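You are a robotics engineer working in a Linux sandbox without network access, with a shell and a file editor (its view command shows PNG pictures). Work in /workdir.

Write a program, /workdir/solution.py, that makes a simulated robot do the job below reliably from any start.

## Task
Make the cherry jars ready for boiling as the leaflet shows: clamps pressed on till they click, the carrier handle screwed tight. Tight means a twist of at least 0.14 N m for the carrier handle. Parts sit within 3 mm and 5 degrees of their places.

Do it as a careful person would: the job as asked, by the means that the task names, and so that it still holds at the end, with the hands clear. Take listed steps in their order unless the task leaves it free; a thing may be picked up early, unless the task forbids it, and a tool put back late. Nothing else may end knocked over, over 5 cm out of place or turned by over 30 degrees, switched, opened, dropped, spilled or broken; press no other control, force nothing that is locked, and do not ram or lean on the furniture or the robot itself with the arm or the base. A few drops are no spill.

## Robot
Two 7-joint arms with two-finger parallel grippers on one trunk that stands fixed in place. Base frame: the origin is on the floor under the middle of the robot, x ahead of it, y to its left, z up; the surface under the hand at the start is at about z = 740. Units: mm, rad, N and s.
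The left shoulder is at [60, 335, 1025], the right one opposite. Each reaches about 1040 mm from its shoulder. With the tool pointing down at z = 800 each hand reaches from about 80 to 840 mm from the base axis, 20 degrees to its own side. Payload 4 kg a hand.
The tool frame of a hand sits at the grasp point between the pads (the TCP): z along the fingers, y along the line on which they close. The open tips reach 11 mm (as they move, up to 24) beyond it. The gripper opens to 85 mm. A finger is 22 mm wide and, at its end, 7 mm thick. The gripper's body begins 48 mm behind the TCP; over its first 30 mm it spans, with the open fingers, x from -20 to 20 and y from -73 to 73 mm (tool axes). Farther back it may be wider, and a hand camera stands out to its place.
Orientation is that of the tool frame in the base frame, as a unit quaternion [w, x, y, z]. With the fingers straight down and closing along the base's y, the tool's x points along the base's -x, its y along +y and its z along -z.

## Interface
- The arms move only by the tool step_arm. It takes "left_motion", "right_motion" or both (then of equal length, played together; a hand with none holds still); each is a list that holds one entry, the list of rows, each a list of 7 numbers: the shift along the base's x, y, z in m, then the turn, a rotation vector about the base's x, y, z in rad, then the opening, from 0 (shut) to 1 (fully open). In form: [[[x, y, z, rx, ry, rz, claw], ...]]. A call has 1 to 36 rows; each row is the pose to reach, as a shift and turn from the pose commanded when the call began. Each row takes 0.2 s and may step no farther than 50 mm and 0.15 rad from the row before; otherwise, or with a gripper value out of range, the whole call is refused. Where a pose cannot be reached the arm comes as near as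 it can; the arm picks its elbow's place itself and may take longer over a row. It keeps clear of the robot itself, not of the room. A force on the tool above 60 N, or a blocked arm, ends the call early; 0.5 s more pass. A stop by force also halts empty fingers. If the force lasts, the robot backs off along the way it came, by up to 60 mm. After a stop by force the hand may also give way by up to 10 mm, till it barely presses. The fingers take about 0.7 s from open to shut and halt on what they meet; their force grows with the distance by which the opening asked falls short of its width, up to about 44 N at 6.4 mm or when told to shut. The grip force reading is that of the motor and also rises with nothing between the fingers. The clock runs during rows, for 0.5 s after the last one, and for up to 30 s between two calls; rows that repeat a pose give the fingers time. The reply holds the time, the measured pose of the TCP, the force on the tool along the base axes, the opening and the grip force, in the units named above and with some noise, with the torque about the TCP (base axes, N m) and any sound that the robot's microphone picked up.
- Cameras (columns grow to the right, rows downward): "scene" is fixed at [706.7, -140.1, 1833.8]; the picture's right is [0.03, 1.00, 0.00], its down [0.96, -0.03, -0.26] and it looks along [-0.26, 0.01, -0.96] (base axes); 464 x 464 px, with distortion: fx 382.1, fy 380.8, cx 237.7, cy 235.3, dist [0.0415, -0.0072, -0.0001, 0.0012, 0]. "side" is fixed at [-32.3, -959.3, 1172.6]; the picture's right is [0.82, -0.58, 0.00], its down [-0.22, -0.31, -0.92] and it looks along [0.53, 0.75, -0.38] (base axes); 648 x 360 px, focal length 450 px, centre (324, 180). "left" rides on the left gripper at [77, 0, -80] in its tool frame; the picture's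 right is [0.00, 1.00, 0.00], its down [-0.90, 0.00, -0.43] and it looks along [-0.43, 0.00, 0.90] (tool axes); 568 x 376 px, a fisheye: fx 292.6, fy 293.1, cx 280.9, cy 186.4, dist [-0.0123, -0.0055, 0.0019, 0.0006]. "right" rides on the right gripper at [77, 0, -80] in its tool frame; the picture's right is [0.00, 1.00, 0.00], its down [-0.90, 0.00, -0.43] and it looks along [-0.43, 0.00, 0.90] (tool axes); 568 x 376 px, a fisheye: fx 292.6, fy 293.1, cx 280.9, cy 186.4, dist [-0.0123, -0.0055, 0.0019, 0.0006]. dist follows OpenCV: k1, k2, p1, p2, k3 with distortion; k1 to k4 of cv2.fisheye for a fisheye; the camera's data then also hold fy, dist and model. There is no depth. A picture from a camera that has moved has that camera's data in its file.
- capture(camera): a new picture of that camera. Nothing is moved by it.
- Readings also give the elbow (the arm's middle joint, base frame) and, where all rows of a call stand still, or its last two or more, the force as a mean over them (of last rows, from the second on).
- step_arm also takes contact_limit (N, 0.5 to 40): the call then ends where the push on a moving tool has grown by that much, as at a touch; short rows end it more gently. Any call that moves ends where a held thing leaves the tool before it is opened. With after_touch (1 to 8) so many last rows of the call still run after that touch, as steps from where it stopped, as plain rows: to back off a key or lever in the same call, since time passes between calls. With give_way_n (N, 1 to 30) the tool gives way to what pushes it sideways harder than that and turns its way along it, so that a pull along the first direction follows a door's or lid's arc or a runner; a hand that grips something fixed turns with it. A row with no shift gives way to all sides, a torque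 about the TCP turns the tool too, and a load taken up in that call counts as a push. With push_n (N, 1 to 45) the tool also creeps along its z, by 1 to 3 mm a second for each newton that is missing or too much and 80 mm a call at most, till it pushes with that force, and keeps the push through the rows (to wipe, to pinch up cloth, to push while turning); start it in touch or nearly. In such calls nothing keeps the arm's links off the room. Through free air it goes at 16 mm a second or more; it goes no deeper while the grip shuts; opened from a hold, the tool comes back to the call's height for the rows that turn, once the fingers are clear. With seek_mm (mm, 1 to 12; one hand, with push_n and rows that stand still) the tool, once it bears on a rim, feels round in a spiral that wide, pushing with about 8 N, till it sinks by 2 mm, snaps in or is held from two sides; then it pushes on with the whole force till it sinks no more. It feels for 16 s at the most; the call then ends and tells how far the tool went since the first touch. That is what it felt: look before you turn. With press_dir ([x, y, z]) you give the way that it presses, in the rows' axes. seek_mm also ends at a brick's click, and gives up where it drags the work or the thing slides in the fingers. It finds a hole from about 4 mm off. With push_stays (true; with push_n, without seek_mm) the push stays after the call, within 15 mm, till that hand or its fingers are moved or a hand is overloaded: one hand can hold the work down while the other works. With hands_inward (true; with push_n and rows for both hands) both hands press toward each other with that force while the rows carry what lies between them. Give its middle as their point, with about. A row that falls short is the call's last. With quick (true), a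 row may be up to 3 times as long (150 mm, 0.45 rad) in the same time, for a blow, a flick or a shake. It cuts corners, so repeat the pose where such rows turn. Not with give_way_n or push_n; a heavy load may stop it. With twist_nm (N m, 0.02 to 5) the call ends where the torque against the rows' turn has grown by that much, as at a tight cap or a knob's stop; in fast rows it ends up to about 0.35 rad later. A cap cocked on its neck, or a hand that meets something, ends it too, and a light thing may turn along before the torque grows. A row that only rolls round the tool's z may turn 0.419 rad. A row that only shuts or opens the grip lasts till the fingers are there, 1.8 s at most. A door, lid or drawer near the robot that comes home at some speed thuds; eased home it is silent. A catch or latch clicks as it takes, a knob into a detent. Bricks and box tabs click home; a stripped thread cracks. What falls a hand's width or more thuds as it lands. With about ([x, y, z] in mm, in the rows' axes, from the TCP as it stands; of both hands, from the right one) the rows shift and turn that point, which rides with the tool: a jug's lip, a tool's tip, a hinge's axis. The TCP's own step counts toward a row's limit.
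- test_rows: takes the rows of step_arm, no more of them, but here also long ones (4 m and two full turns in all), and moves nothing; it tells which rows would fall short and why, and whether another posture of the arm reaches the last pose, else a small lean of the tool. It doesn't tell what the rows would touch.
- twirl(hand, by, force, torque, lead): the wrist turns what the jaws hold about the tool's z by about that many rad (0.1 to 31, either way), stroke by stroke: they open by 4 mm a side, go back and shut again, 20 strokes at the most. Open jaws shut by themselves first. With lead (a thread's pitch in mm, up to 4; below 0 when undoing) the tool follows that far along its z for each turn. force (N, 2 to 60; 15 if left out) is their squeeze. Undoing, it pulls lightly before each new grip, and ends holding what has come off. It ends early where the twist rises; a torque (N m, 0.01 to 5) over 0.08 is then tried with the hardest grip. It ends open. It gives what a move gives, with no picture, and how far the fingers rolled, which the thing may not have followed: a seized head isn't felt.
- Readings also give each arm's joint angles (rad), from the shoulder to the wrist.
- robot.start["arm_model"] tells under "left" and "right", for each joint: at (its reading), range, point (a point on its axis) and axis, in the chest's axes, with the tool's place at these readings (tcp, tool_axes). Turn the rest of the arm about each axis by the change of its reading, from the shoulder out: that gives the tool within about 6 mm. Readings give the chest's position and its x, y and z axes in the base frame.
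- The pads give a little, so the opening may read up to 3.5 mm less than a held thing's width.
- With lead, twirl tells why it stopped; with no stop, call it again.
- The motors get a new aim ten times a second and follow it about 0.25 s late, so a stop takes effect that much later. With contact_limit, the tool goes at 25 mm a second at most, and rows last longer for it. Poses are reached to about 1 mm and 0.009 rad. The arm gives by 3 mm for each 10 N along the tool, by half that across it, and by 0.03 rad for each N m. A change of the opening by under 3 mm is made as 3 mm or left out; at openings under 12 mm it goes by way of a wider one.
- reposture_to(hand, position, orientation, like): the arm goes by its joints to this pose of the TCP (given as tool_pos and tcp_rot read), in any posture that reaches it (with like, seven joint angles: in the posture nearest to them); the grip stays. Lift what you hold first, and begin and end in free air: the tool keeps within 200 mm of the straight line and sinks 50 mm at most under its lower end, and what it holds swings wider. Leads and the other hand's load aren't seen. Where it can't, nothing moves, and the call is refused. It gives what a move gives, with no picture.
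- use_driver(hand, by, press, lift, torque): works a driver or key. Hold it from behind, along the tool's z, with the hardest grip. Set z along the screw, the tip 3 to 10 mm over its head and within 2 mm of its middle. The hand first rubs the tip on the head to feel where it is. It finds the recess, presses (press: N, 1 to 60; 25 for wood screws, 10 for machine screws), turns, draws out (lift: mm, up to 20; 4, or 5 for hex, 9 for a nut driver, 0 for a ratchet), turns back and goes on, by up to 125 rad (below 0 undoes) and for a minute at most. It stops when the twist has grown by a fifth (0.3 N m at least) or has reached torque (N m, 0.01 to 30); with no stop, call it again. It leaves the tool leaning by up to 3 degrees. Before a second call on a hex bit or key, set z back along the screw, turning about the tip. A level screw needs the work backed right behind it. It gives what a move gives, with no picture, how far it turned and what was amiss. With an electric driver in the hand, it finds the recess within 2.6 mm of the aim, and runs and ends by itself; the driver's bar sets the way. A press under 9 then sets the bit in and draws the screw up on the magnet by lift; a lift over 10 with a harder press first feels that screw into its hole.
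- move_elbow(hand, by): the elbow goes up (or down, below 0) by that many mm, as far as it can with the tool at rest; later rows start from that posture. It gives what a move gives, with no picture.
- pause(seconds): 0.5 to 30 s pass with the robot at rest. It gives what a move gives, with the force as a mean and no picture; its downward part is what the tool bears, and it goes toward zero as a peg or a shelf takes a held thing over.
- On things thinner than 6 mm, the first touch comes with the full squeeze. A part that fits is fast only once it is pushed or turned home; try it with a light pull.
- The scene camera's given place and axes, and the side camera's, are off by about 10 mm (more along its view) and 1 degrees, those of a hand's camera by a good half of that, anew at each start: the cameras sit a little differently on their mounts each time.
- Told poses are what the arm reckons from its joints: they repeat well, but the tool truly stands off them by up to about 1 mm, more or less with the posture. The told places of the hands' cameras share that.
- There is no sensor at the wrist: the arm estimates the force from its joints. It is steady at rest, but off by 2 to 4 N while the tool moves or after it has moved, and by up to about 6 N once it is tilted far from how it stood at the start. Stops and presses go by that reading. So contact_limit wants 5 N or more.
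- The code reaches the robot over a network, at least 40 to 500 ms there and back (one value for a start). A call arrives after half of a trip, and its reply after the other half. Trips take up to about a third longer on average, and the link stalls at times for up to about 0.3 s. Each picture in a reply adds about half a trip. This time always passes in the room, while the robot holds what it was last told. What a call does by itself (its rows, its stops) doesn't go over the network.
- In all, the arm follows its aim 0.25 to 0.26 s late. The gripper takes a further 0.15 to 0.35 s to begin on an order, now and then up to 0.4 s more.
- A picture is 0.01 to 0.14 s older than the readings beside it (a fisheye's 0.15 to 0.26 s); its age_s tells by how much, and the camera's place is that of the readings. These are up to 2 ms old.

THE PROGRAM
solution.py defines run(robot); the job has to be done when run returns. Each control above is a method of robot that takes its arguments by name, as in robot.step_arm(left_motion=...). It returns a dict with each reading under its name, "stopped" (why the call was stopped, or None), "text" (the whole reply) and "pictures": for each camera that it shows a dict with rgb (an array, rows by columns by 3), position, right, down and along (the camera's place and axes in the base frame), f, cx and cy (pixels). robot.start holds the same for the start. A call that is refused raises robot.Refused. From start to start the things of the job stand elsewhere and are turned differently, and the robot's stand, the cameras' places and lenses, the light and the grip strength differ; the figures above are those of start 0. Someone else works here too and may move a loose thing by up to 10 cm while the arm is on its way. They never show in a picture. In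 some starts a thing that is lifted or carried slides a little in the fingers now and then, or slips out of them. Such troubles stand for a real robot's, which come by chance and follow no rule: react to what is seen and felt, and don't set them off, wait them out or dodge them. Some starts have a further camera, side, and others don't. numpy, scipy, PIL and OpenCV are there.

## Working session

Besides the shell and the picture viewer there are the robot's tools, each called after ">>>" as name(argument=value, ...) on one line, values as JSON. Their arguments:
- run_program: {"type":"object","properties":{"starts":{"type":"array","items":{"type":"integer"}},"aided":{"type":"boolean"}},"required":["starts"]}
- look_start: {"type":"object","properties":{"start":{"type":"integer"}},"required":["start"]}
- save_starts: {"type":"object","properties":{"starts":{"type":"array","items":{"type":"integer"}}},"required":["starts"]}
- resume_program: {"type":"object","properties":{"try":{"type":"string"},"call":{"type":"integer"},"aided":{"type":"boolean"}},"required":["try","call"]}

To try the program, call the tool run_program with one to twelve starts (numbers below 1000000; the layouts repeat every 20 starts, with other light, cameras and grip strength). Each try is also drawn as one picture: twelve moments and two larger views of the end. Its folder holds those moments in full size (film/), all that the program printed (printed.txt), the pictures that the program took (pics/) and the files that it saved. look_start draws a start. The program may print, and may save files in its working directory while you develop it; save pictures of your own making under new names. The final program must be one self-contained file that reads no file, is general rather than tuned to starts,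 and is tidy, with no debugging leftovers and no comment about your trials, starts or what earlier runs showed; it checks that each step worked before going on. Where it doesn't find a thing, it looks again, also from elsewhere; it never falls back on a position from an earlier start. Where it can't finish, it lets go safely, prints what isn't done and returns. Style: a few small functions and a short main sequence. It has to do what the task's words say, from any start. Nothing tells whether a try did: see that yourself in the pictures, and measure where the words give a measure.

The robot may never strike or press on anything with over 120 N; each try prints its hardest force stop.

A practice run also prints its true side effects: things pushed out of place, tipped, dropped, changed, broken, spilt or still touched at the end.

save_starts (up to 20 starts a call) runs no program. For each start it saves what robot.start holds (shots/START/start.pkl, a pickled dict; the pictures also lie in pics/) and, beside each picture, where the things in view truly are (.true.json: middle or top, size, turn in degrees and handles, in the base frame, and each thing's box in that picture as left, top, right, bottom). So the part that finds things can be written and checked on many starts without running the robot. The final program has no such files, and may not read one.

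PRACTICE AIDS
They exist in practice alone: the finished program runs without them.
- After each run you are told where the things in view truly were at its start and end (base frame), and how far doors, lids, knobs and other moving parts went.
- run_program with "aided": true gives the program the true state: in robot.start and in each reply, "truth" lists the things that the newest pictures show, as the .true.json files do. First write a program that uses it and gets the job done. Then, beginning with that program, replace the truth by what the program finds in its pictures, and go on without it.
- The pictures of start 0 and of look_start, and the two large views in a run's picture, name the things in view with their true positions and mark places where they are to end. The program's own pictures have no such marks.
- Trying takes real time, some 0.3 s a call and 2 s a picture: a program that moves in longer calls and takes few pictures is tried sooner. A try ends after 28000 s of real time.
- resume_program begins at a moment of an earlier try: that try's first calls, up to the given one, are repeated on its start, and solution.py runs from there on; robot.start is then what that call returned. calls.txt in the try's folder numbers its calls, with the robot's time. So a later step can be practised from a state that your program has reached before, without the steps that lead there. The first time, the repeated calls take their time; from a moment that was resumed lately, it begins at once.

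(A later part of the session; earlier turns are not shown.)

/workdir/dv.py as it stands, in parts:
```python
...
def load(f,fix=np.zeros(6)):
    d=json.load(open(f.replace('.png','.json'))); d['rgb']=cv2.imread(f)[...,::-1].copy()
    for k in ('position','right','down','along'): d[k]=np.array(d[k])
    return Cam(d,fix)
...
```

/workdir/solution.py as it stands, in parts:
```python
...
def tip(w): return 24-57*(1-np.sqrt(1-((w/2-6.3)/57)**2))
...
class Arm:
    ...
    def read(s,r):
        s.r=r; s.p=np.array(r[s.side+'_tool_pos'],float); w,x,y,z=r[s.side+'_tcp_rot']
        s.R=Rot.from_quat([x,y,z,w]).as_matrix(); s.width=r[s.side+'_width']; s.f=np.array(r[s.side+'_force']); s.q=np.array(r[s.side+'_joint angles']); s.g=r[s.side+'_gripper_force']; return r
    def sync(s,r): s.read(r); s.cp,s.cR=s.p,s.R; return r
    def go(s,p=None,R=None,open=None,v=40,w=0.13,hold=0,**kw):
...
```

View /workdir/v/a.png

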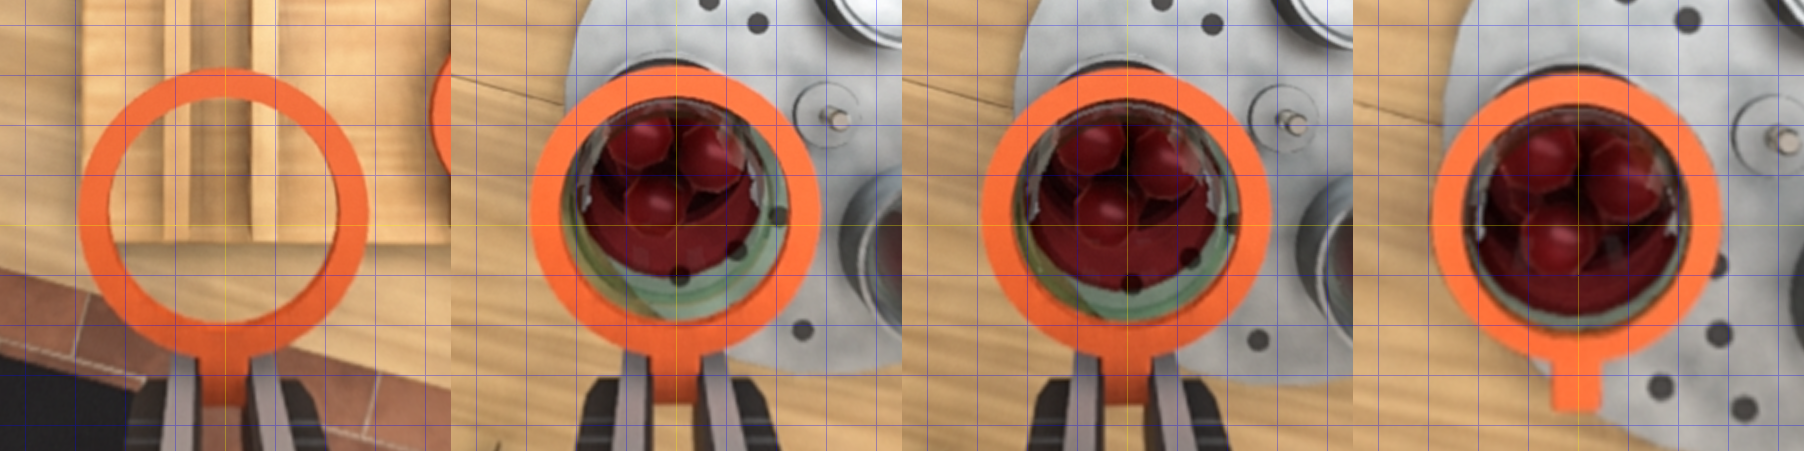

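```bash
mkdir -p /workdir/src; cd /workdir
cat > src/a_geo.py <<'E'
"""Get three cherry jars ready for the boiler, in the leaflet's order.

Jars into the carrier's cups, then rings, lids and clamps onto the jars, then
the handle onto the carrier's stud and the thermometer into the handle.
Poses are 4 x 4 matrices in the base frame; lengths are mm, angles degrees.
"""
from dataclasses import dataclass, field

import cv2
import numpy as np
from scipy import ndimage
from scipy.optimize import least_squares
from scipy.spatial.transform import Rotation

TABLE = 740.0


class Setback(Exception):
    """A step did not work out."""


# ---------------------------------------------------------------- geometry

def shift(x=0.0, y=0.0, z=0.0):
    """The pose (or poses, for arrays) of a plain shift."""
    xyz = np.stack(np.broadcast_arrays(x, y, z), -1)
    out = np.tile(np.eye(4), xyz.shape[:-1] + (1, 1))
    out[..., :3, 3] = xyz
    return out


def turn(axis, degrees):
    """The pose (or poses, for an array) of a turn about 'x', 'y' or 'z'."""
    angle = np.radians(degrees)
    i, j = {"x": (1, 2), "y": (2, 0), "z": (0, 1)}[axis]
    out = np.tile(np.eye(4), angle.shape + (1, 1))
    out[..., i, i] = out[..., j, j] = np.cos(angle)
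    out[..., j, i], out[..., i, j] = np.sin(angle), -np.sin(angle)
    return out


def nudge(six):
    """The pose of a shift and a rotation vector (rad), given as six numbers."""
    out = shift(*six[:3])
    out[:3, :3] = Rotation.from_rotvec(six[3:]).as_matrix()
    return out


def every(first, second):
    """All products of two sets of poses."""
    return (first.reshape(-1, 1, 4, 4) @ second.reshape(1, -1, 4, 4)).reshape(-1, 4, 4)


def apply(pose, points):
    return np.asarray(points, float) @ pose[..., :3, :3].swapaxes(-1, -2) + pose[..., None, :3, 3]


def gap(a, b):
    """The level distance between two poses."""
    return np.linalg.norm(a[..., :2, 3] - b[..., :2, 3], axis=-1)


def heading(vector):
    return np.degrees(np.arctan2(vector[..., 1], vector[..., 0]))


def wrap(degrees):
    return (degrees + 180) % 360 - 180


def pointing(yaw, lean=0.0):
    """A tool pointing down, its camera behind it as seen along yaw, leaning to the camera's side."""
    return turn("z", yaw) @ turn("y", 180 - np.asarray(lean))

E
cat > src/b_arm.py <<'E'

# -------------------------------------------------------------------- arms

UPPER_ARM, FOREARM, WRIST_TO_TCP = 420.8, 314.3, 310.0
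LONGEST_SPAN = 722.0
FULL_OPENING = 85.0
TRAVEL_HEIGHT = 915.0


def tip_reach(width):
    """How far the finger tips stand beyond the TCP at this opening."""
    return np.sqrt(57.0 ** 2 - (width / 2 - 6.3) ** 2) - 33.0


class Arm:
    def __init__(self, robot, side):
        self.robot, self.side = robot, side
        self.sign = 1 if side == "left" else -1
        self.shoulder = np.array([60.0, 335.0 * self.sign, 1025.0])
        self.rest = shift(290, 320 if side == "left" else -520, 1010) @ pointing(90 * self.sign)
        self.mount = np.zeros(6)
        self.note(robot.start)
        self.aim, self.opening = self.pose, FULL_OPENING

    def note(self, reply):
        """Take over the readings of a reply."""
        w, x, y, z = reply[self.side + "_tcp_rot"]
        self.pose = shift(*reply[self.side + "_tool_pos"])
        self.pose[:3, :3] = Rotation.from_quat([x, y, z, w]).as_matrix()
        self.width = reply[self.side + "_width"]
        self.roll = 180 - self.sign * np.degrees(reply[self.side + "_joint angles"][6])
        self.elbow = np.array(reply[self.side + "_elbow"])
        self.reply = reply

    def wrist(self, poses):
        """The wrist's place, from the shoulder."""
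        return poses[..., :3, 3] - WRIST_TO_TCP * poses[..., :3, 2] - self.shoulder

    def posture(self, poses):
        """Span from shoulder to wrist, and the wrist's swing, bend and roll, with the elbow up."""
        wrist = self.wrist(poses)
        span = np.linalg.norm(wrist, axis=-1)
        fold = (span ** 2 + FOREARM ** 2 - UPPER_ARM ** 2) / (2 * span * FOREARM)
        slope = np.arcsin(wrist[..., 2] / span) - np.arccos(np.clip(fold, -1, 1))
        forearm = turn("z", heading(wrist)) @ turn("y", 90 - np.degrees(slope))
        tool = forearm[..., :3, :3].swapaxes(-1, -2) @ poses[..., :3, :3]
        bend = np.degrees(np.arccos(np.clip(tool[..., 2, 2], -1, 1)))
        roll = np.degrees(np.arctan2(-tool[..., 2, 1], -tool[..., 2, 0])) % 360
        return span, heading(tool[..., 2]), bend, roll

    def strain(self, poses):
        """How awkward these poses are for the arm; infinite where it should not go."""
        span, swing, bend, roll = self.posture(poses)
        x, y, _ = np.moveaxis(self.wrist(poses) + self.shoulder, -1, 0)
        own_side = (y < 380) & (y > -260) if self.side == "left" else np.hypot(x - 290, y - 320) > 250
        fine = (own_side & (x > 210) & (span > 290) & (span < LONGEST_SPAN) & (abs(swing) < 115)
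                & (bend > 17) & (bend < 108) & (abs(roll - 180) < 155))
        cost = np.maximum(span - 670, 0) / 50 + np.maximum(abs(roll - 180) - 125, 0) / 30
        return np.where(fine, cost + np.maximum(32 - bend, 0) / 15, np.inf)

    def within_reach(self, pose):
        """The pose, drawn level toward the shoulder if it lies too far out."""
        wrist = self.wrist(pose)
        over = 1 - np.sqrt((LONGEST_SPAN + 3) ** 2 - wrist[2] ** 2) / np.hypot(*wrist[:2])
        return shift(*(-max(over, 0) * wrist[:2])) @ pose

    def path(self, goals, step):
        """Poses a row apart through the goals; the wrist rolls the way that its joint allows."""
        out, start, roll = [], self.aim, self.roll
        for goal in goals:
            first, last = (Rotation.from_matrix((p @ pointing(0))[:3, :3]).as_euler("ZYX", degrees=True)
                           for p in (start, goal))
            angles = wrap(last - first)
            if abs(angles).max() > 5 or gap(start, goal) > 40:
                end_roll = self.posture(goal)[3]
                needed = end_roll - roll + wrap(heading(self.wrist(goal)) - heading(self.wrist(start)))
                angles[0], roll = needed + wrap(angles[0] - needed), end_roll
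            way = goal[:3, 3] - start[:3, 3]
            count = int(np.ceil(max(np.linalg.norm(way) / step, np.linalg.norm(angles) / 7.5, 1e-3)))
            for part in np.arange(1, count + 1) / count:
                yaw, pitch, bank = first + part * angles
                between = turn("z", yaw) @ turn("y", pitch) @ turn("x", bank) @ pointing(0)
                out.append(self.within_reach(shift(*(start[:3, 3] + part * way)) @ between))
            start = goal
        return out

    def move(self, *goals, opening=None, step=42.0, **options):
        """Go through the goals and rest for a row; returns why the arm stopped early, if it did."""
        if opening is not None:
            self.opening = opening
        poses = self.path(goals or [self.aim], step)
        poses.append(poses[-1])
        while poses:
            part, poses = poses[:36], poses[36:]
            rows = [[*(p[:3, 3] - self.aim[:3, 3]) / 1000,
                     *Rotation.from_matrix(p[:3, :3] @ self.aim[:3, :3].T).as_rotvec(),
                     self.opening / FULL_OPENING] for p in part]
            self.note(self.robot.step_arm(**{self.side + "_motion": [np.array(rows).tolist()]}, **options))
            miss = self.pose[:3, 3] - part[-1][:3, 3]
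            if self.reply["stopped"] or np.linalg.norm(miss) > 2.5:
                self.aim = self.pose
            else:
                self.aim = shift(*(0.3 * miss)) @ part[-1]
            if self.reply["stopped"]:
                return self.reply["stopped"]
        return None

    def raise_elbow(self):
        """Keep the elbow over the arm's line, away from the wall and from the trunk."""
        wrist = self.wrist(self.pose)
        aside = (self.elbow - self.shoulder) @ [-wrist[1], wrist[0], 0] / np.hypot(*wrist[:2])
        if abs(aside) > 70:
            self.note(self.robot.move_elbow(hand=self.side, by=150))

    def travel(self, goal, height=TRAVEL_HEIGHT, **options):
        """Go up, across and down to the goal."""
        self.raise_elbow()
        ends = [shift(z=max(height - p[2, 3], 0)) @ p for p in (self.aim, goal)]
        stopped = self.move(*ends, goal, **options)
        if stopped or np.linalg.norm(self.pose[:3, 3] - self.within_reach(goal)[:3, 3]) > 20:
            raise Setback(f"the {self.side} hand did not get there ({stopped})")

E
cat > datarun.py <<'E'
CAM=shift(77,0,-80); ALONG=np.array([-0.43,0,0.9028])
def run(robot):
    import pickle
    L,R=Arm(robot,'left'),Arm(robot,'right'); log=[]; T={}
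    def pic(a,tag):
        r=robot.capture(camera=a.side); w=a.wrist(a.pose)
        log.append(dict(tag=tag,side=a.side,pic=r['pictures'][a.side],pose=a.pose,truth=r['truth']))
        for t in r['truth']: T[(t['name'],*t['centre'])]=t
        print(tag,a.side,a.pose[:3,3].round(),'aside',round((a.elbow-a.shoulder)@[-w[1],w[0],0]/np.hypot(*w[:2])),'elbow',a.elbow,'post',np.round(a.posture(a.pose)),'q',np.degrees(a.reply[a.side+'_joint angles'][4:]).round(),round(a.roll),a.reply['time'])
    for t in robot.start['truth']: T[(t['name'],*t['centre'])]=t
    L.travel(L.rest)
    for x,y in ((480,-40),(620,-180),(440,-330),(600,-490)):
        R.travel(shift(x,y,1030)@pointing(-90,-10)); pic(R,'survey')
    def view(a,p,d,yaw,leans,tag):
        Y,P=[g.ravel() for g in np.meshgrid(np.arange(0,360,10),leans)]
        C=shift(*p)@pointing(Y,P)@shift(*(-ALONG*d-[77,0,-80]))
        c=a.strain(C)+abs(wrap(Y-yaw))/30+abs(P-leans[0])/15
        if np.isfinite(c.min()): a.travel(C[c.argmin()],height=940); pic(a,tag); return True
    C=[t for t in T.values() if t['name']=='jar carrier'][0]['centre']
    for yaw,d in ((-40,220),(-130,320),(-220,220),(-310,260)): view(R,[C[0],C[1],750],d,yaw,[0,10,20,30,-10,-20],'cal')
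    def hover(a,t):
        z={'cherry jar':880,'thermometer':900,'rubber ring':830}.get(t['name'],815)
        Y,P=[g.ravel() for g in np.meshgrid(np.arange(0,360,10),[0,15,-15,25,-25])]
        G=shift(*t['centre'][:2],z)@pointing(Y,P)
        if t['name']=='rubber ring': Y[:]=t['yaw']+270; G=shift(*t['centre'][:2],z)@pointing(Y,P)@shift(-20,0,0)
        c=a.strain(G)+abs(P)/10+abs(wrap(Y-heading(-a.pose[:3,0])))/200+(G[:,0,0]>0.3)*(G[:,0,3]>560)*3
        if np.isfinite(c.min()): a.travel(G[c.argmin()]); pic(a,t['name'])
    items=[t for t in T.values() if t['name'] in('cherry jar','glass lid','spring clamp','carrier handle','thermometer','rubber ring')]
    for t in sorted(items,key=lambda t:t['centre'][1]):
        if t['centre'][1]<0: hover(R,t)
    R.travel(R.rest)
    for x,y in ((440,190),(590,160),(500,-60)):
        L.travel(shift(x,y,1030)@pointing(90,-10)); pic(L,'survey')
    for yaw,d in ((20,300),(-80,360),(200,360)):
        for dd in (d,d+70,d+140):
            if view(L,[C[0],C[1],750],dd,yaw,[0,10,20,30,-10,-20,-30,-45,-60],'cal'): break
    items=[t for t in T.values() if t['name'] in('cherry jar','glass lid','spring clamp')]
    for t in sorted(items,key=lambda t:t['centre'][1]):
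        if t['centre'][1]>=0: hover(L,t)
    pickle.dump(log,open('log.pkl','wb'))
E
cat src/a_geo.py src/b_arm.py datarun.py > solution.py; python3 - <<'E'
import pickle,numpy as np
from solution import *
class Rb: start=pickle.load(open('shots/0/start.pkl','rb'))
for s in('left','right'):
    a=Arm(Rb,s); print(np.round(a.posture(a.pose)),a.roll, np.round(a.posture(a.rest)),a.strain(a.rest),len(a.path([a.rest],42)))
    print(np.round(a.posture(shift(500,335*a.sign,800)@pointing(np.array([30,90,180,270,90]),np.array([0,0,0,0,30])))))
E
```

```text
[565.  -0.  74.  20.] 36.01570608362414 [374.   0.  67.  94.] 0.0 12
[[448. 448. 448. 448. 469.]
 [  0.   0.   0.  -0.  37.]
 [ 37.  37.  37.  37.  51.]
 [ 30.  90. 180. 270. 138.]]
[570.   0.  81. 345.] 326.1042377583599 [417.  -0.  66. 309.] 0.12704613455861324 12
[[448. 448. 448. 448. 469.]
 [  0.   0.   0.  -0.  37.]
 [ 37.  37.  37.  37.  51.]
 [ 30.  90. 180. 270. 138.]]
```

```bash
cd /workdir; ls; cat src/a_geo.py
```

```text
base.py
cal0.py
datarun.py
dv.py
fix006.npy
lib0.py
main.py
mont.py
pics
runs
shots
solution.py
src
start0
v
"""Get three cherry jars ready for the boiler, in the leaflet's order.

Jars into the carrier's cups, then rings, lids and clamps onto the jars, then
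the handle onto the carrier's stud and the thermometer into the handle.
Poses are 4 x 4 matrices in the base frame; lengths are mm, angles degrees.
"""
from dataclasses import dataclass, field

import cv2
import numpy as np
from scipy import ndimage
from scipy.optimize import least_squares
from scipy.spatial.transform import Rotation

TABLE = 740.0


class Setback(Exception):
    """A step did not work out."""


# ---------------------------------------------------------------- geometry

def shift(x=0.0, y=0.0, z=0.0):
    """The pose (or poses, for arrays) of a plain shift."""
    xyz = np.stack(np.broadcast_arrays(x, y, z), -1)
    out = np.tile(np.eye(4), xyz.shape[:-1] + (1, 1))
    out[..., :3, 3] = xyz
    return out


def turn(axis, degrees):
    """The pose (or poses, for an array) of a turn about 'x', 'y' or 'z'."""
    angle = np.radians(degrees)
    i, j = {"x": (1, 2), "y": (2, 0), "z": (0, 1)}[axis]
    out = np.tile(np.eye(4), angle.shape + (1, 1))
    out[..., i, i] = out[..., j, j] = np.cos(angle)
    out[..., j, i], out[..., i, j] = np.sin(angle), -np.sin(angle)
    return out


def nudge(six):
    """The pose of a shift and a rotation vector (rad), given as six numbers."""
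    out = shift(*six[:3])
    out[:3, :3] = Rotation.from_rotvec(six[3:]).as_matrix()
    return out


def every(first, second):
    """All products of two sets of poses."""
    return (first.reshape(-1, 1, 4, 4) @ second.reshape(1, -1, 4, 4)).reshape(-1, 4, 4)


def apply(pose, points):
    return np.asarray(points, float) @ pose[..., :3, :3].swapaxes(-1, -2) + pose[..., None, :3, 3]


def gap(a, b):
    """The level distance between two poses."""
    return np.linalg.norm(a[..., :2, 3] - b[..., :2, 3], axis=-1)


def heading(vector):
    return np.degrees(np.arctan2(vector[..., 1], vector[..., 0]))


def wrap(degrees):
    return (degrees + 180) % 360 - 180


def pointing(yaw, lean=0.0):
    """A tool pointing down, its camera behind it as seen along yaw, leaning to the camera's side."""
    return turn("z", yaw) @ turn("y", 180 - np.asarray(lean))
```

```bash
cd /workdir; cat src/b_arm.py; cat datarun.py; cat cal0.py; cat dv.py; cat lib0.py; nproc; free -g
```

```text
# -------------------------------------------------------------------- arms

UPPER_ARM, FOREARM, WRIST_TO_TCP = 420.8, 314.3, 310.0
LONGEST_SPAN = 722.0
FULL_OPENING = 85.0
TRAVEL_HEIGHT = 915.0


def tip_reach(width):
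    """How far the finger tips stand beyond the TCP at this opening."""
    return np.sqrt(57.0 ** 2 - (width / 2 - 6.3) ** 2) - 33.0


class Arm:
    def __init__(self, robot, side):
        self.robot, self.side = robot, side
        self.sign = 1 if side == "left" else -1
        self.shoulder = np.array([60.0, 335.0 * self.sign, 1025.0])
        self.rest = shift(290, 320 if side == "left" else -520, 1010) @ pointing(90 * self.sign)
        self.mount = np.zeros(6)
        self.note(robot.start)
        self.aim, self.opening = self.pose, FULL_OPENING

    def note(self, reply):
        """Take over the readings of a reply."""
        w, x, y, z = reply[self.side + "_tcp_rot"]
        self.pose = shift(*reply[self.side + "_tool_pos"])
        self.pose[:3, :3] = Rotation.from_quat([x, y, z, w]).as_matrix()
        self.width = reply[self.side + "_width"]
        self.roll = 180 - self.sign * np.degrees(reply[self.side + "_joint angles"][6])
        self.elbow = np.array(reply[self.side + "_elbow"])
        self.reply = reply

    def wrist(self, poses):
        """The wrist's place, from the shoulder."""
        return poses[..., :3, 3] - WRIST_TO_TCP * poses[..., :3, 2] - self.shoulder

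    def posture(self, poses):
        """Span from shoulder to wrist, and the wrist's swing, bend and roll, with the elbow up."""
        wrist = self.wrist(poses)
        span = np.linalg.norm(wrist, axis=-1)
        fold = (span ** 2 + FOREARM ** 2 - UPPER_ARM ** 2) / (2 * span * FOREARM)
        slope = np.arcsin(wrist[..., 2] / span) - np.arccos(np.clip(fold, -1, 1))
        forearm = turn("z", heading(wrist)) @ turn("y", 90 - np.degrees(slope))
        tool = forearm[..., :3, :3].swapaxes(-1, -2) @ poses[..., :3, :3]
        bend = np.degrees(np.arccos(np.clip(tool[..., 2, 2], -1, 1)))
        roll = np.degrees(np.arctan2(-tool[..., 2, 1], -tool[..., 2, 0])) % 360
        return span, heading(tool[..., 2]), bend, roll

    def strain(self, poses):
        """How awkward these poses are for the arm; infinite where it should not go."""
        span, swing, bend, roll = self.posture(poses)
        x, y, _ = np.moveaxis(self.wrist(poses) + self.shoulder, -1, 0)
        own_side = (y < 380) & (y > -260) if self.side == "left" else np.hypot(x - 290, y - 320) > 250
        fine = (own_side & (x > 210) & (span > 290) & (span < LONGEST_SPAN) & (abs(swing) < 115)
                & (bend > 17) & (bend < 108) & (abs(roll - 180) < 155))
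        cost = np.maximum(span - 670, 0) / 50 + np.maximum(abs(roll - 180) - 125, 0) / 30
        return np.where(fine, cost + np.maximum(32 - bend, 0) / 15, np.inf)

    def within_reach(self, pose):
        """The pose, drawn level toward the shoulder if it lies too far out."""
        wrist = self.wrist(pose)
        over = 1 - np.sqrt((LONGEST_SPAN + 3) ** 2 - wrist[2] ** 2) / np.hypot(*wrist[:2])
        return shift(*(-max(over, 0) * wrist[:2])) @ pose

    def path(self, goals, step):
        """Poses a row apart through the goals; the wrist rolls the way that its joint allows."""
        out, start, roll = [], self.aim, self.roll
        for goal in goals:
            first, last = (Rotation.from_matrix((p @ pointing(0))[:3, :3]).as_euler("ZYX", degrees=True)
                           for p in (start, goal))
            angles = wrap(last - first)
            if abs(angles).max() > 5 or gap(start, goal) > 40:
                end_roll = self.posture(goal)[3]
                needed = end_roll - roll + wrap(heading(self.wrist(goal)) - heading(self.wrist(start)))
                angles[0], roll = needed + wrap(angles[0] - needed), end_roll
            way = goal[:3, 3] - start[:3, 3]
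            count = int(np.ceil(max(np.linalg.norm(way) / step, np.linalg.norm(angles) / 7.5, 1e-3)))
            for part in np.arange(1, count + 1) / count:
                yaw, pitch, bank = first + part * angles
                between = turn("z", yaw) @ turn("y", pitch) @ turn("x", bank) @ pointing(0)
                out.append(self.within_reach(shift(*(start[:3, 3] + part * way)) @ between))
            start = goal
        return out

    def move(self, *goals, opening=None, step=42.0, **options):
        """Go through the goals and rest for a row; returns why the arm stopped early, if it did."""
        if opening is not None:
            self.opening = opening
        poses = self.path(goals or [self.aim], step)
        poses.append(poses[-1])
        while poses:
            part, poses = poses[:36], poses[36:]
            rows = [[*(p[:3, 3] - self.aim[:3, 3]) / 1000,
                     *Rotation.from_matrix(p[:3, :3] @ self.aim[:3, :3].T).as_rotvec(),
                     self.opening / FULL_OPENING] for p in part]
            self.note(self.robot.step_arm(**{self.side + "_motion": [np.array(rows).tolist()]}, **options))
            miss = self.pose[:3, 3] - part[-1][:3, 3]
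            if self.reply["stopped"] or np.linalg.norm(miss) > 2.5:
                self.aim = self.pose
            else:
                self.aim = shift(*(0.3 * miss)) @ part[-1]
            if self.reply["stopped"]:
                return self.reply["stopped"]
        return None

    def raise_elbow(self):
        """Keep the elbow over the arm's line, away from the wall and from the trunk."""
        wrist = self.wrist(self.pose)
        aside = (self.elbow - self.shoulder) @ [-wrist[1], wrist[0], 0] / np.hypot(*wrist[:2])
        if abs(aside) > 70:
            self.note(self.robot.move_elbow(hand=self.side, by=150))

    def travel(self, goal, height=TRAVEL_HEIGHT, **options):
        """Go up, across and down to the goal."""
        self.raise_elbow()
        ends = [shift(z=max(height - p[2, 3], 0)) @ p for p in (self.aim, goal)]
        stopped = self.move(*ends, goal, **options)
        if stopped or np.linalg.norm(self.pose[:3, 3] - self.within_reach(goal)[:3, 3]) > 20:
            raise Setback(f"the {self.side} hand did not get there ({stopped})")

CAM=shift(77,0,-80); ALONG=np.array([-0.43,0,0.9028])
def run(robot):
    import pickle
    L,R=Arm(robot,'left'),Arm(robot,'right'); log=[]; T={}
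    def pic(a,tag):
        r=robot.capture(camera=a.side); w=a.wrist(a.pose)
        log.append(dict(tag=tag,side=a.side,pic=r['pictures'][a.side],pose=a.pose,truth=r['truth']))
        for t in r['truth']: T[(t['name'],*t['centre'])]=t
        print(tag,a.side,a.pose[:3,3].round(),'aside',round((a.elbow-a.shoulder)@[-w[1],w[0],0]/np.hypot(*w[:2])),'elbow',a.elbow,'post',np.round(a.posture(a.pose)),'q',np.degrees(a.reply[a.side+'_joint angles'][4:]).round(),round(a.roll),a.reply['time'])
    for t in robot.start['truth']: T[(t['name'],*t['centre'])]=t
    L.travel(L.rest)
    for x,y in ((480,-40),(620,-180),(440,-330),(600,-490)):
        R.travel(shift(x,y,1030)@pointing(-90,-10)); pic(R,'survey')
    def view(a,p,d,yaw,leans,tag):
        Y,P=[g.ravel() for g in np.meshgrid(np.arange(0,360,10),leans)]
        C=shift(*p)@pointing(Y,P)@shift(*(-ALONG*d-[77,0,-80]))
        c=a.strain(C)+abs(wrap(Y-yaw))/30+abs(P-leans[0])/15
        if np.isfinite(c.min()): a.travel(C[c.argmin()],height=940); pic(a,tag); return True
    C=[t for t in T.values() if t['name']=='jar carrier'][0]['centre']
    for yaw,d in ((-40,220),(-130,320),(-220,220),(-310,260)): view(R,[C[0],C[1],750],d,yaw,[0,10,20,30,-10,-20],'cal')
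    def hover(a,t):
        z={'cherry jar':880,'thermometer':900,'rubber ring':830}.get(t['name'],815)
        Y,P=[g.ravel() for g in np.meshgrid(np.arange(0,360,10),[0,15,-15,25,-25])]
        G=shift(*t['centre'][:2],z)@pointing(Y,P)
        if t['name']=='rubber ring': Y[:]=t['yaw']+270; G=shift(*t['centre'][:2],z)@pointing(Y,P)@shift(-20,0,0)
        c=a.strain(G)+abs(P)/10+abs(wrap(Y-heading(-a.pose[:3,0])))/200+(G[:,0,0]>0.3)*(G[:,0,3]>560)*3
        if np.isfinite(c.min()): a.travel(G[c.argmin()]); pic(a,t['name'])
    items=[t for t in T.values() if t['name'] in('cherry jar','glass lid','spring clamp','carrier handle','thermometer','rubber ring')]
    for t in sorted(items,key=lambda t:t['centre'][1]):
        if t['centre'][1]<0: hover(R,t)
    R.travel(R.rest)
    for x,y in ((440,190),(590,160),(500,-60)):
        L.travel(shift(x,y,1030)@pointing(90,-10)); pic(L,'survey')
    for yaw,d in ((20,300),(-80,360),(200,360)):
        for dd in (d,d+70,d+140):
            if view(L,[C[0],C[1],750],dd,yaw,[0,10,20,30,-10,-20,-30,-45,-60],'cal'): break
    items=[t for t in T.values() if t['name'] in('cherry jar','glass lid','spring clamp')]
    for t in sorted(items,key=lambda t:t['centre'][1]):
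        if t['centre'][1]>=0: hover(L,t)
    pickle.dump(log,open('log.pkl','wb'))
import pickle,numpy as np,cv2
from scipy.spatial.transform import Rotation as Rot
from scipy.optimize import least_squares
class Cam:
    def __init__(s,pic,fix=np.zeros(6)):
        s.pic=pic; s.rgb=pic['rgb']; A=np.column_stack([pic['right'],pic['down'],pic['along']])
        A=Rot.from_matrix(A).as_matrix()
        s.o=pic['position']+A@fix[:3]; s.A=A@Rot.from_rotvec(fix[3:]).as_matrix()
        s.f=np.array([pic['f'],pic['fy']]); s.c=np.array([pic['cx'],pic['cy']]); s.k=np.array(pic['dist'])
    def px(s,P):
        q=(np.asarray(P,float)-s.o)@s.A; r=np.hypot(q[...,0],q[...,1])+1e-9; t=np.arctan2(r,q[...,2]); t2=t*t; k=s.k
        return q[...,:2]*(t*(1+t2*(k[0]+t2*(k[1]+t2*(k[2]+t2*k[3]))))/r)[...,None]*s.f+s.c
    def ray(s,uv):
        m=(np.asarray(uv,float)-s.c)/s.f; d=np.linalg.norm(m,axis=-1)+1e-9; t=d.copy(); k=s.k
        for _ in range(6): t2=t*t; t=d/(1+t2*(k[0]+t2*(k[1]+t2*(k[2]+t2*k[3]))))
        return np.concatenate([m*(np.sin(t)/d)[...,None],np.cos(t)[...,None]],-1)@s.A.T
    def at(s,uv,z):
        d=s.ray(uv); return s.o+d*((z-s.o[2])/d[...,2])[...,None]
    def ortho(s,c,half,res,z):
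        g=np.arange(-half,half+1e-6,res); X,Y=np.meshgrid(c[0]+g,c[1]+g,indexing='ij')
        uv=s.px(np.stack([X,Y,0*X+z],-1)).astype(np.float32)
        return cv2.remap(s.rgb,uv[...,0],uv[...,1],cv2.INTER_CUBIC)
def holes(cam,c,z):
    im=cam.ortho(c,110,0.5,z).astype(np.float32).mean(2)
    bg=cv2.morphologyEx(im,cv2.MORPH_CLOSE,cv2.getStructuringElement(cv2.MORPH_ELLIPSE,(29,29)))
    m=(im<0.7*bg).astype(np.uint8); n,l,st,ce=cv2.connectedComponentsWithStats(m); out=[]
    for i in range(1,n):
        x,y,w,h,a=st[i]
        if 14<=w<=23 and 14<=h<=23 and a>0.68*w*h: out.append([c[0]-110+ce[i][1]/2,c[1]-110+ce[i][0]/2,z,np.sqrt(a/np.pi)])
    return np.array(out)
if __name__=='__main__':
    P=pickle.load(open('runs/006_start0/pics.pkl','rb'))[:14]
    c=[454,-205]; H=[holes(Cam(p['pic']),c,748) for p in P]; print([len(h) for h in H], H[0][:,3].mean())
    ref=max(H,key=len)[:,:2]
    obs=[]
    for p,h in zip(P,H):
        d=h[:,None,:2]-ref[None]; best=max((d.reshape(-1,2)[np.linalg.norm(d.reshape(-1,2),axis=1)<25]),key=lambda s:(np.linalg.norm(d-s,axis=2).min(1)<4).sum())
        D=np.linalg.norm(d-best,axis=2); ok=D.min(1)<4
        obs.append((Cam(p['pic']).px(h[ok,:3]),D.argmin(1)[ok]))
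    def res(x,split=False):
        X=np.column_stack([x[7:].reshape(-1,2),np.full(len(ref),x[6])])
        r=[(Cam(p['pic'],x[:6]).at(uv,x[6])-X[i])[:,:2] for p,(uv,i) in zip(P,obs)]
        return r if split else np.concatenate(r).ravel()
    s=least_squares(res,np.r_[np.zeros(6),748,ref.ravel()],loss='soft_l1',f_scale=0.3); x=s.x
    print(np.round(x[:7],4),np.std(s.fun))
    for r in res(x,True): print(len(r),r.mean(0).round(2),r.std(0).round(2))
    X=x[7:].reshape(-1,2); m=X.mean(0); print(m); d=X-m
    a=(np.degrees(np.arctan2(d[:,1],d[:,0]))-21)%360
    for i in np.argsort(a): print(round(a[i],1),round(np.hypot(*d[i]),1),end=' | ')
    np.save('fix006.npy',x[:6])
from cal0 import *
import json,glob
def load(f,fix=np.zeros(6)):
    d=json.load(open(f.replace('.png','.json'))); d['rgb']=cv2.imread(f)[...,::-1].copy()
    for k in ('position','right','down','along'): d[k]=np.array(d[k])
    return Cam(d,fix)
def plane(cam,o,u,v,half,res,grid=10):
    g=np.arange(-half,half+1e-6,res); U,V=np.meshgrid(g,-g)
    uv=cam.px(np.array(o)+U[...,None]*np.array(u)+V[...,None]*np.array(v)).astype(np.float32)
    im=cv2.remap(cam.rgb,uv[...,0],uv[...,1],cv2.INTER_CUBIC)
    ov=im.copy()
    if grid:
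      for t in np.arange(-(half//grid)*grid,half+1,grid):
        k=int(round((t+half)/res)); c=(0,0,255) if t else (255,255,0)
        cv2.line(ov,(k,0),(k,len(g)),c,1); cv2.line(ov,(0,k),(len(g),k),c,1)
    return cv2.addWeighted(im,0.7,ov,0.3,0)
def dirv(a): a=np.radians(a); return np.array([np.cos(a),np.sin(a),0])
Z=np.array([0,0,1.])
def save(ims,cols,f='v/a.png'):
    while len(ims)%cols: ims.append(np.zeros_like(ims[0]))
    cv2.imwrite(f,np.vstack([np.hstack(ims[r:r+cols]) for r in range(0,len(ims),cols)])[...,::-1])
import pickle,json,numpy as np,cv2
from PIL import Image
def st(i): return pickle.load(open(f'/workdir/shots/{i}/start.pkl','rb'))
def tr(i):
    out={}
    import glob
    L=[]
    for f in glob.glob(f'/workdir/shots/{i}/pics/*.true.json'):
        for t in json.load(open(f))['things']:
            if not any(t['name']==u['name'] and t['centre']==u['centre'] for u in L): L.append(t)
    return L
2
               total        used        free      shared  buff/cache   available
Mem:               3           0           3           0           0           3
Swap:              0           0           0
```

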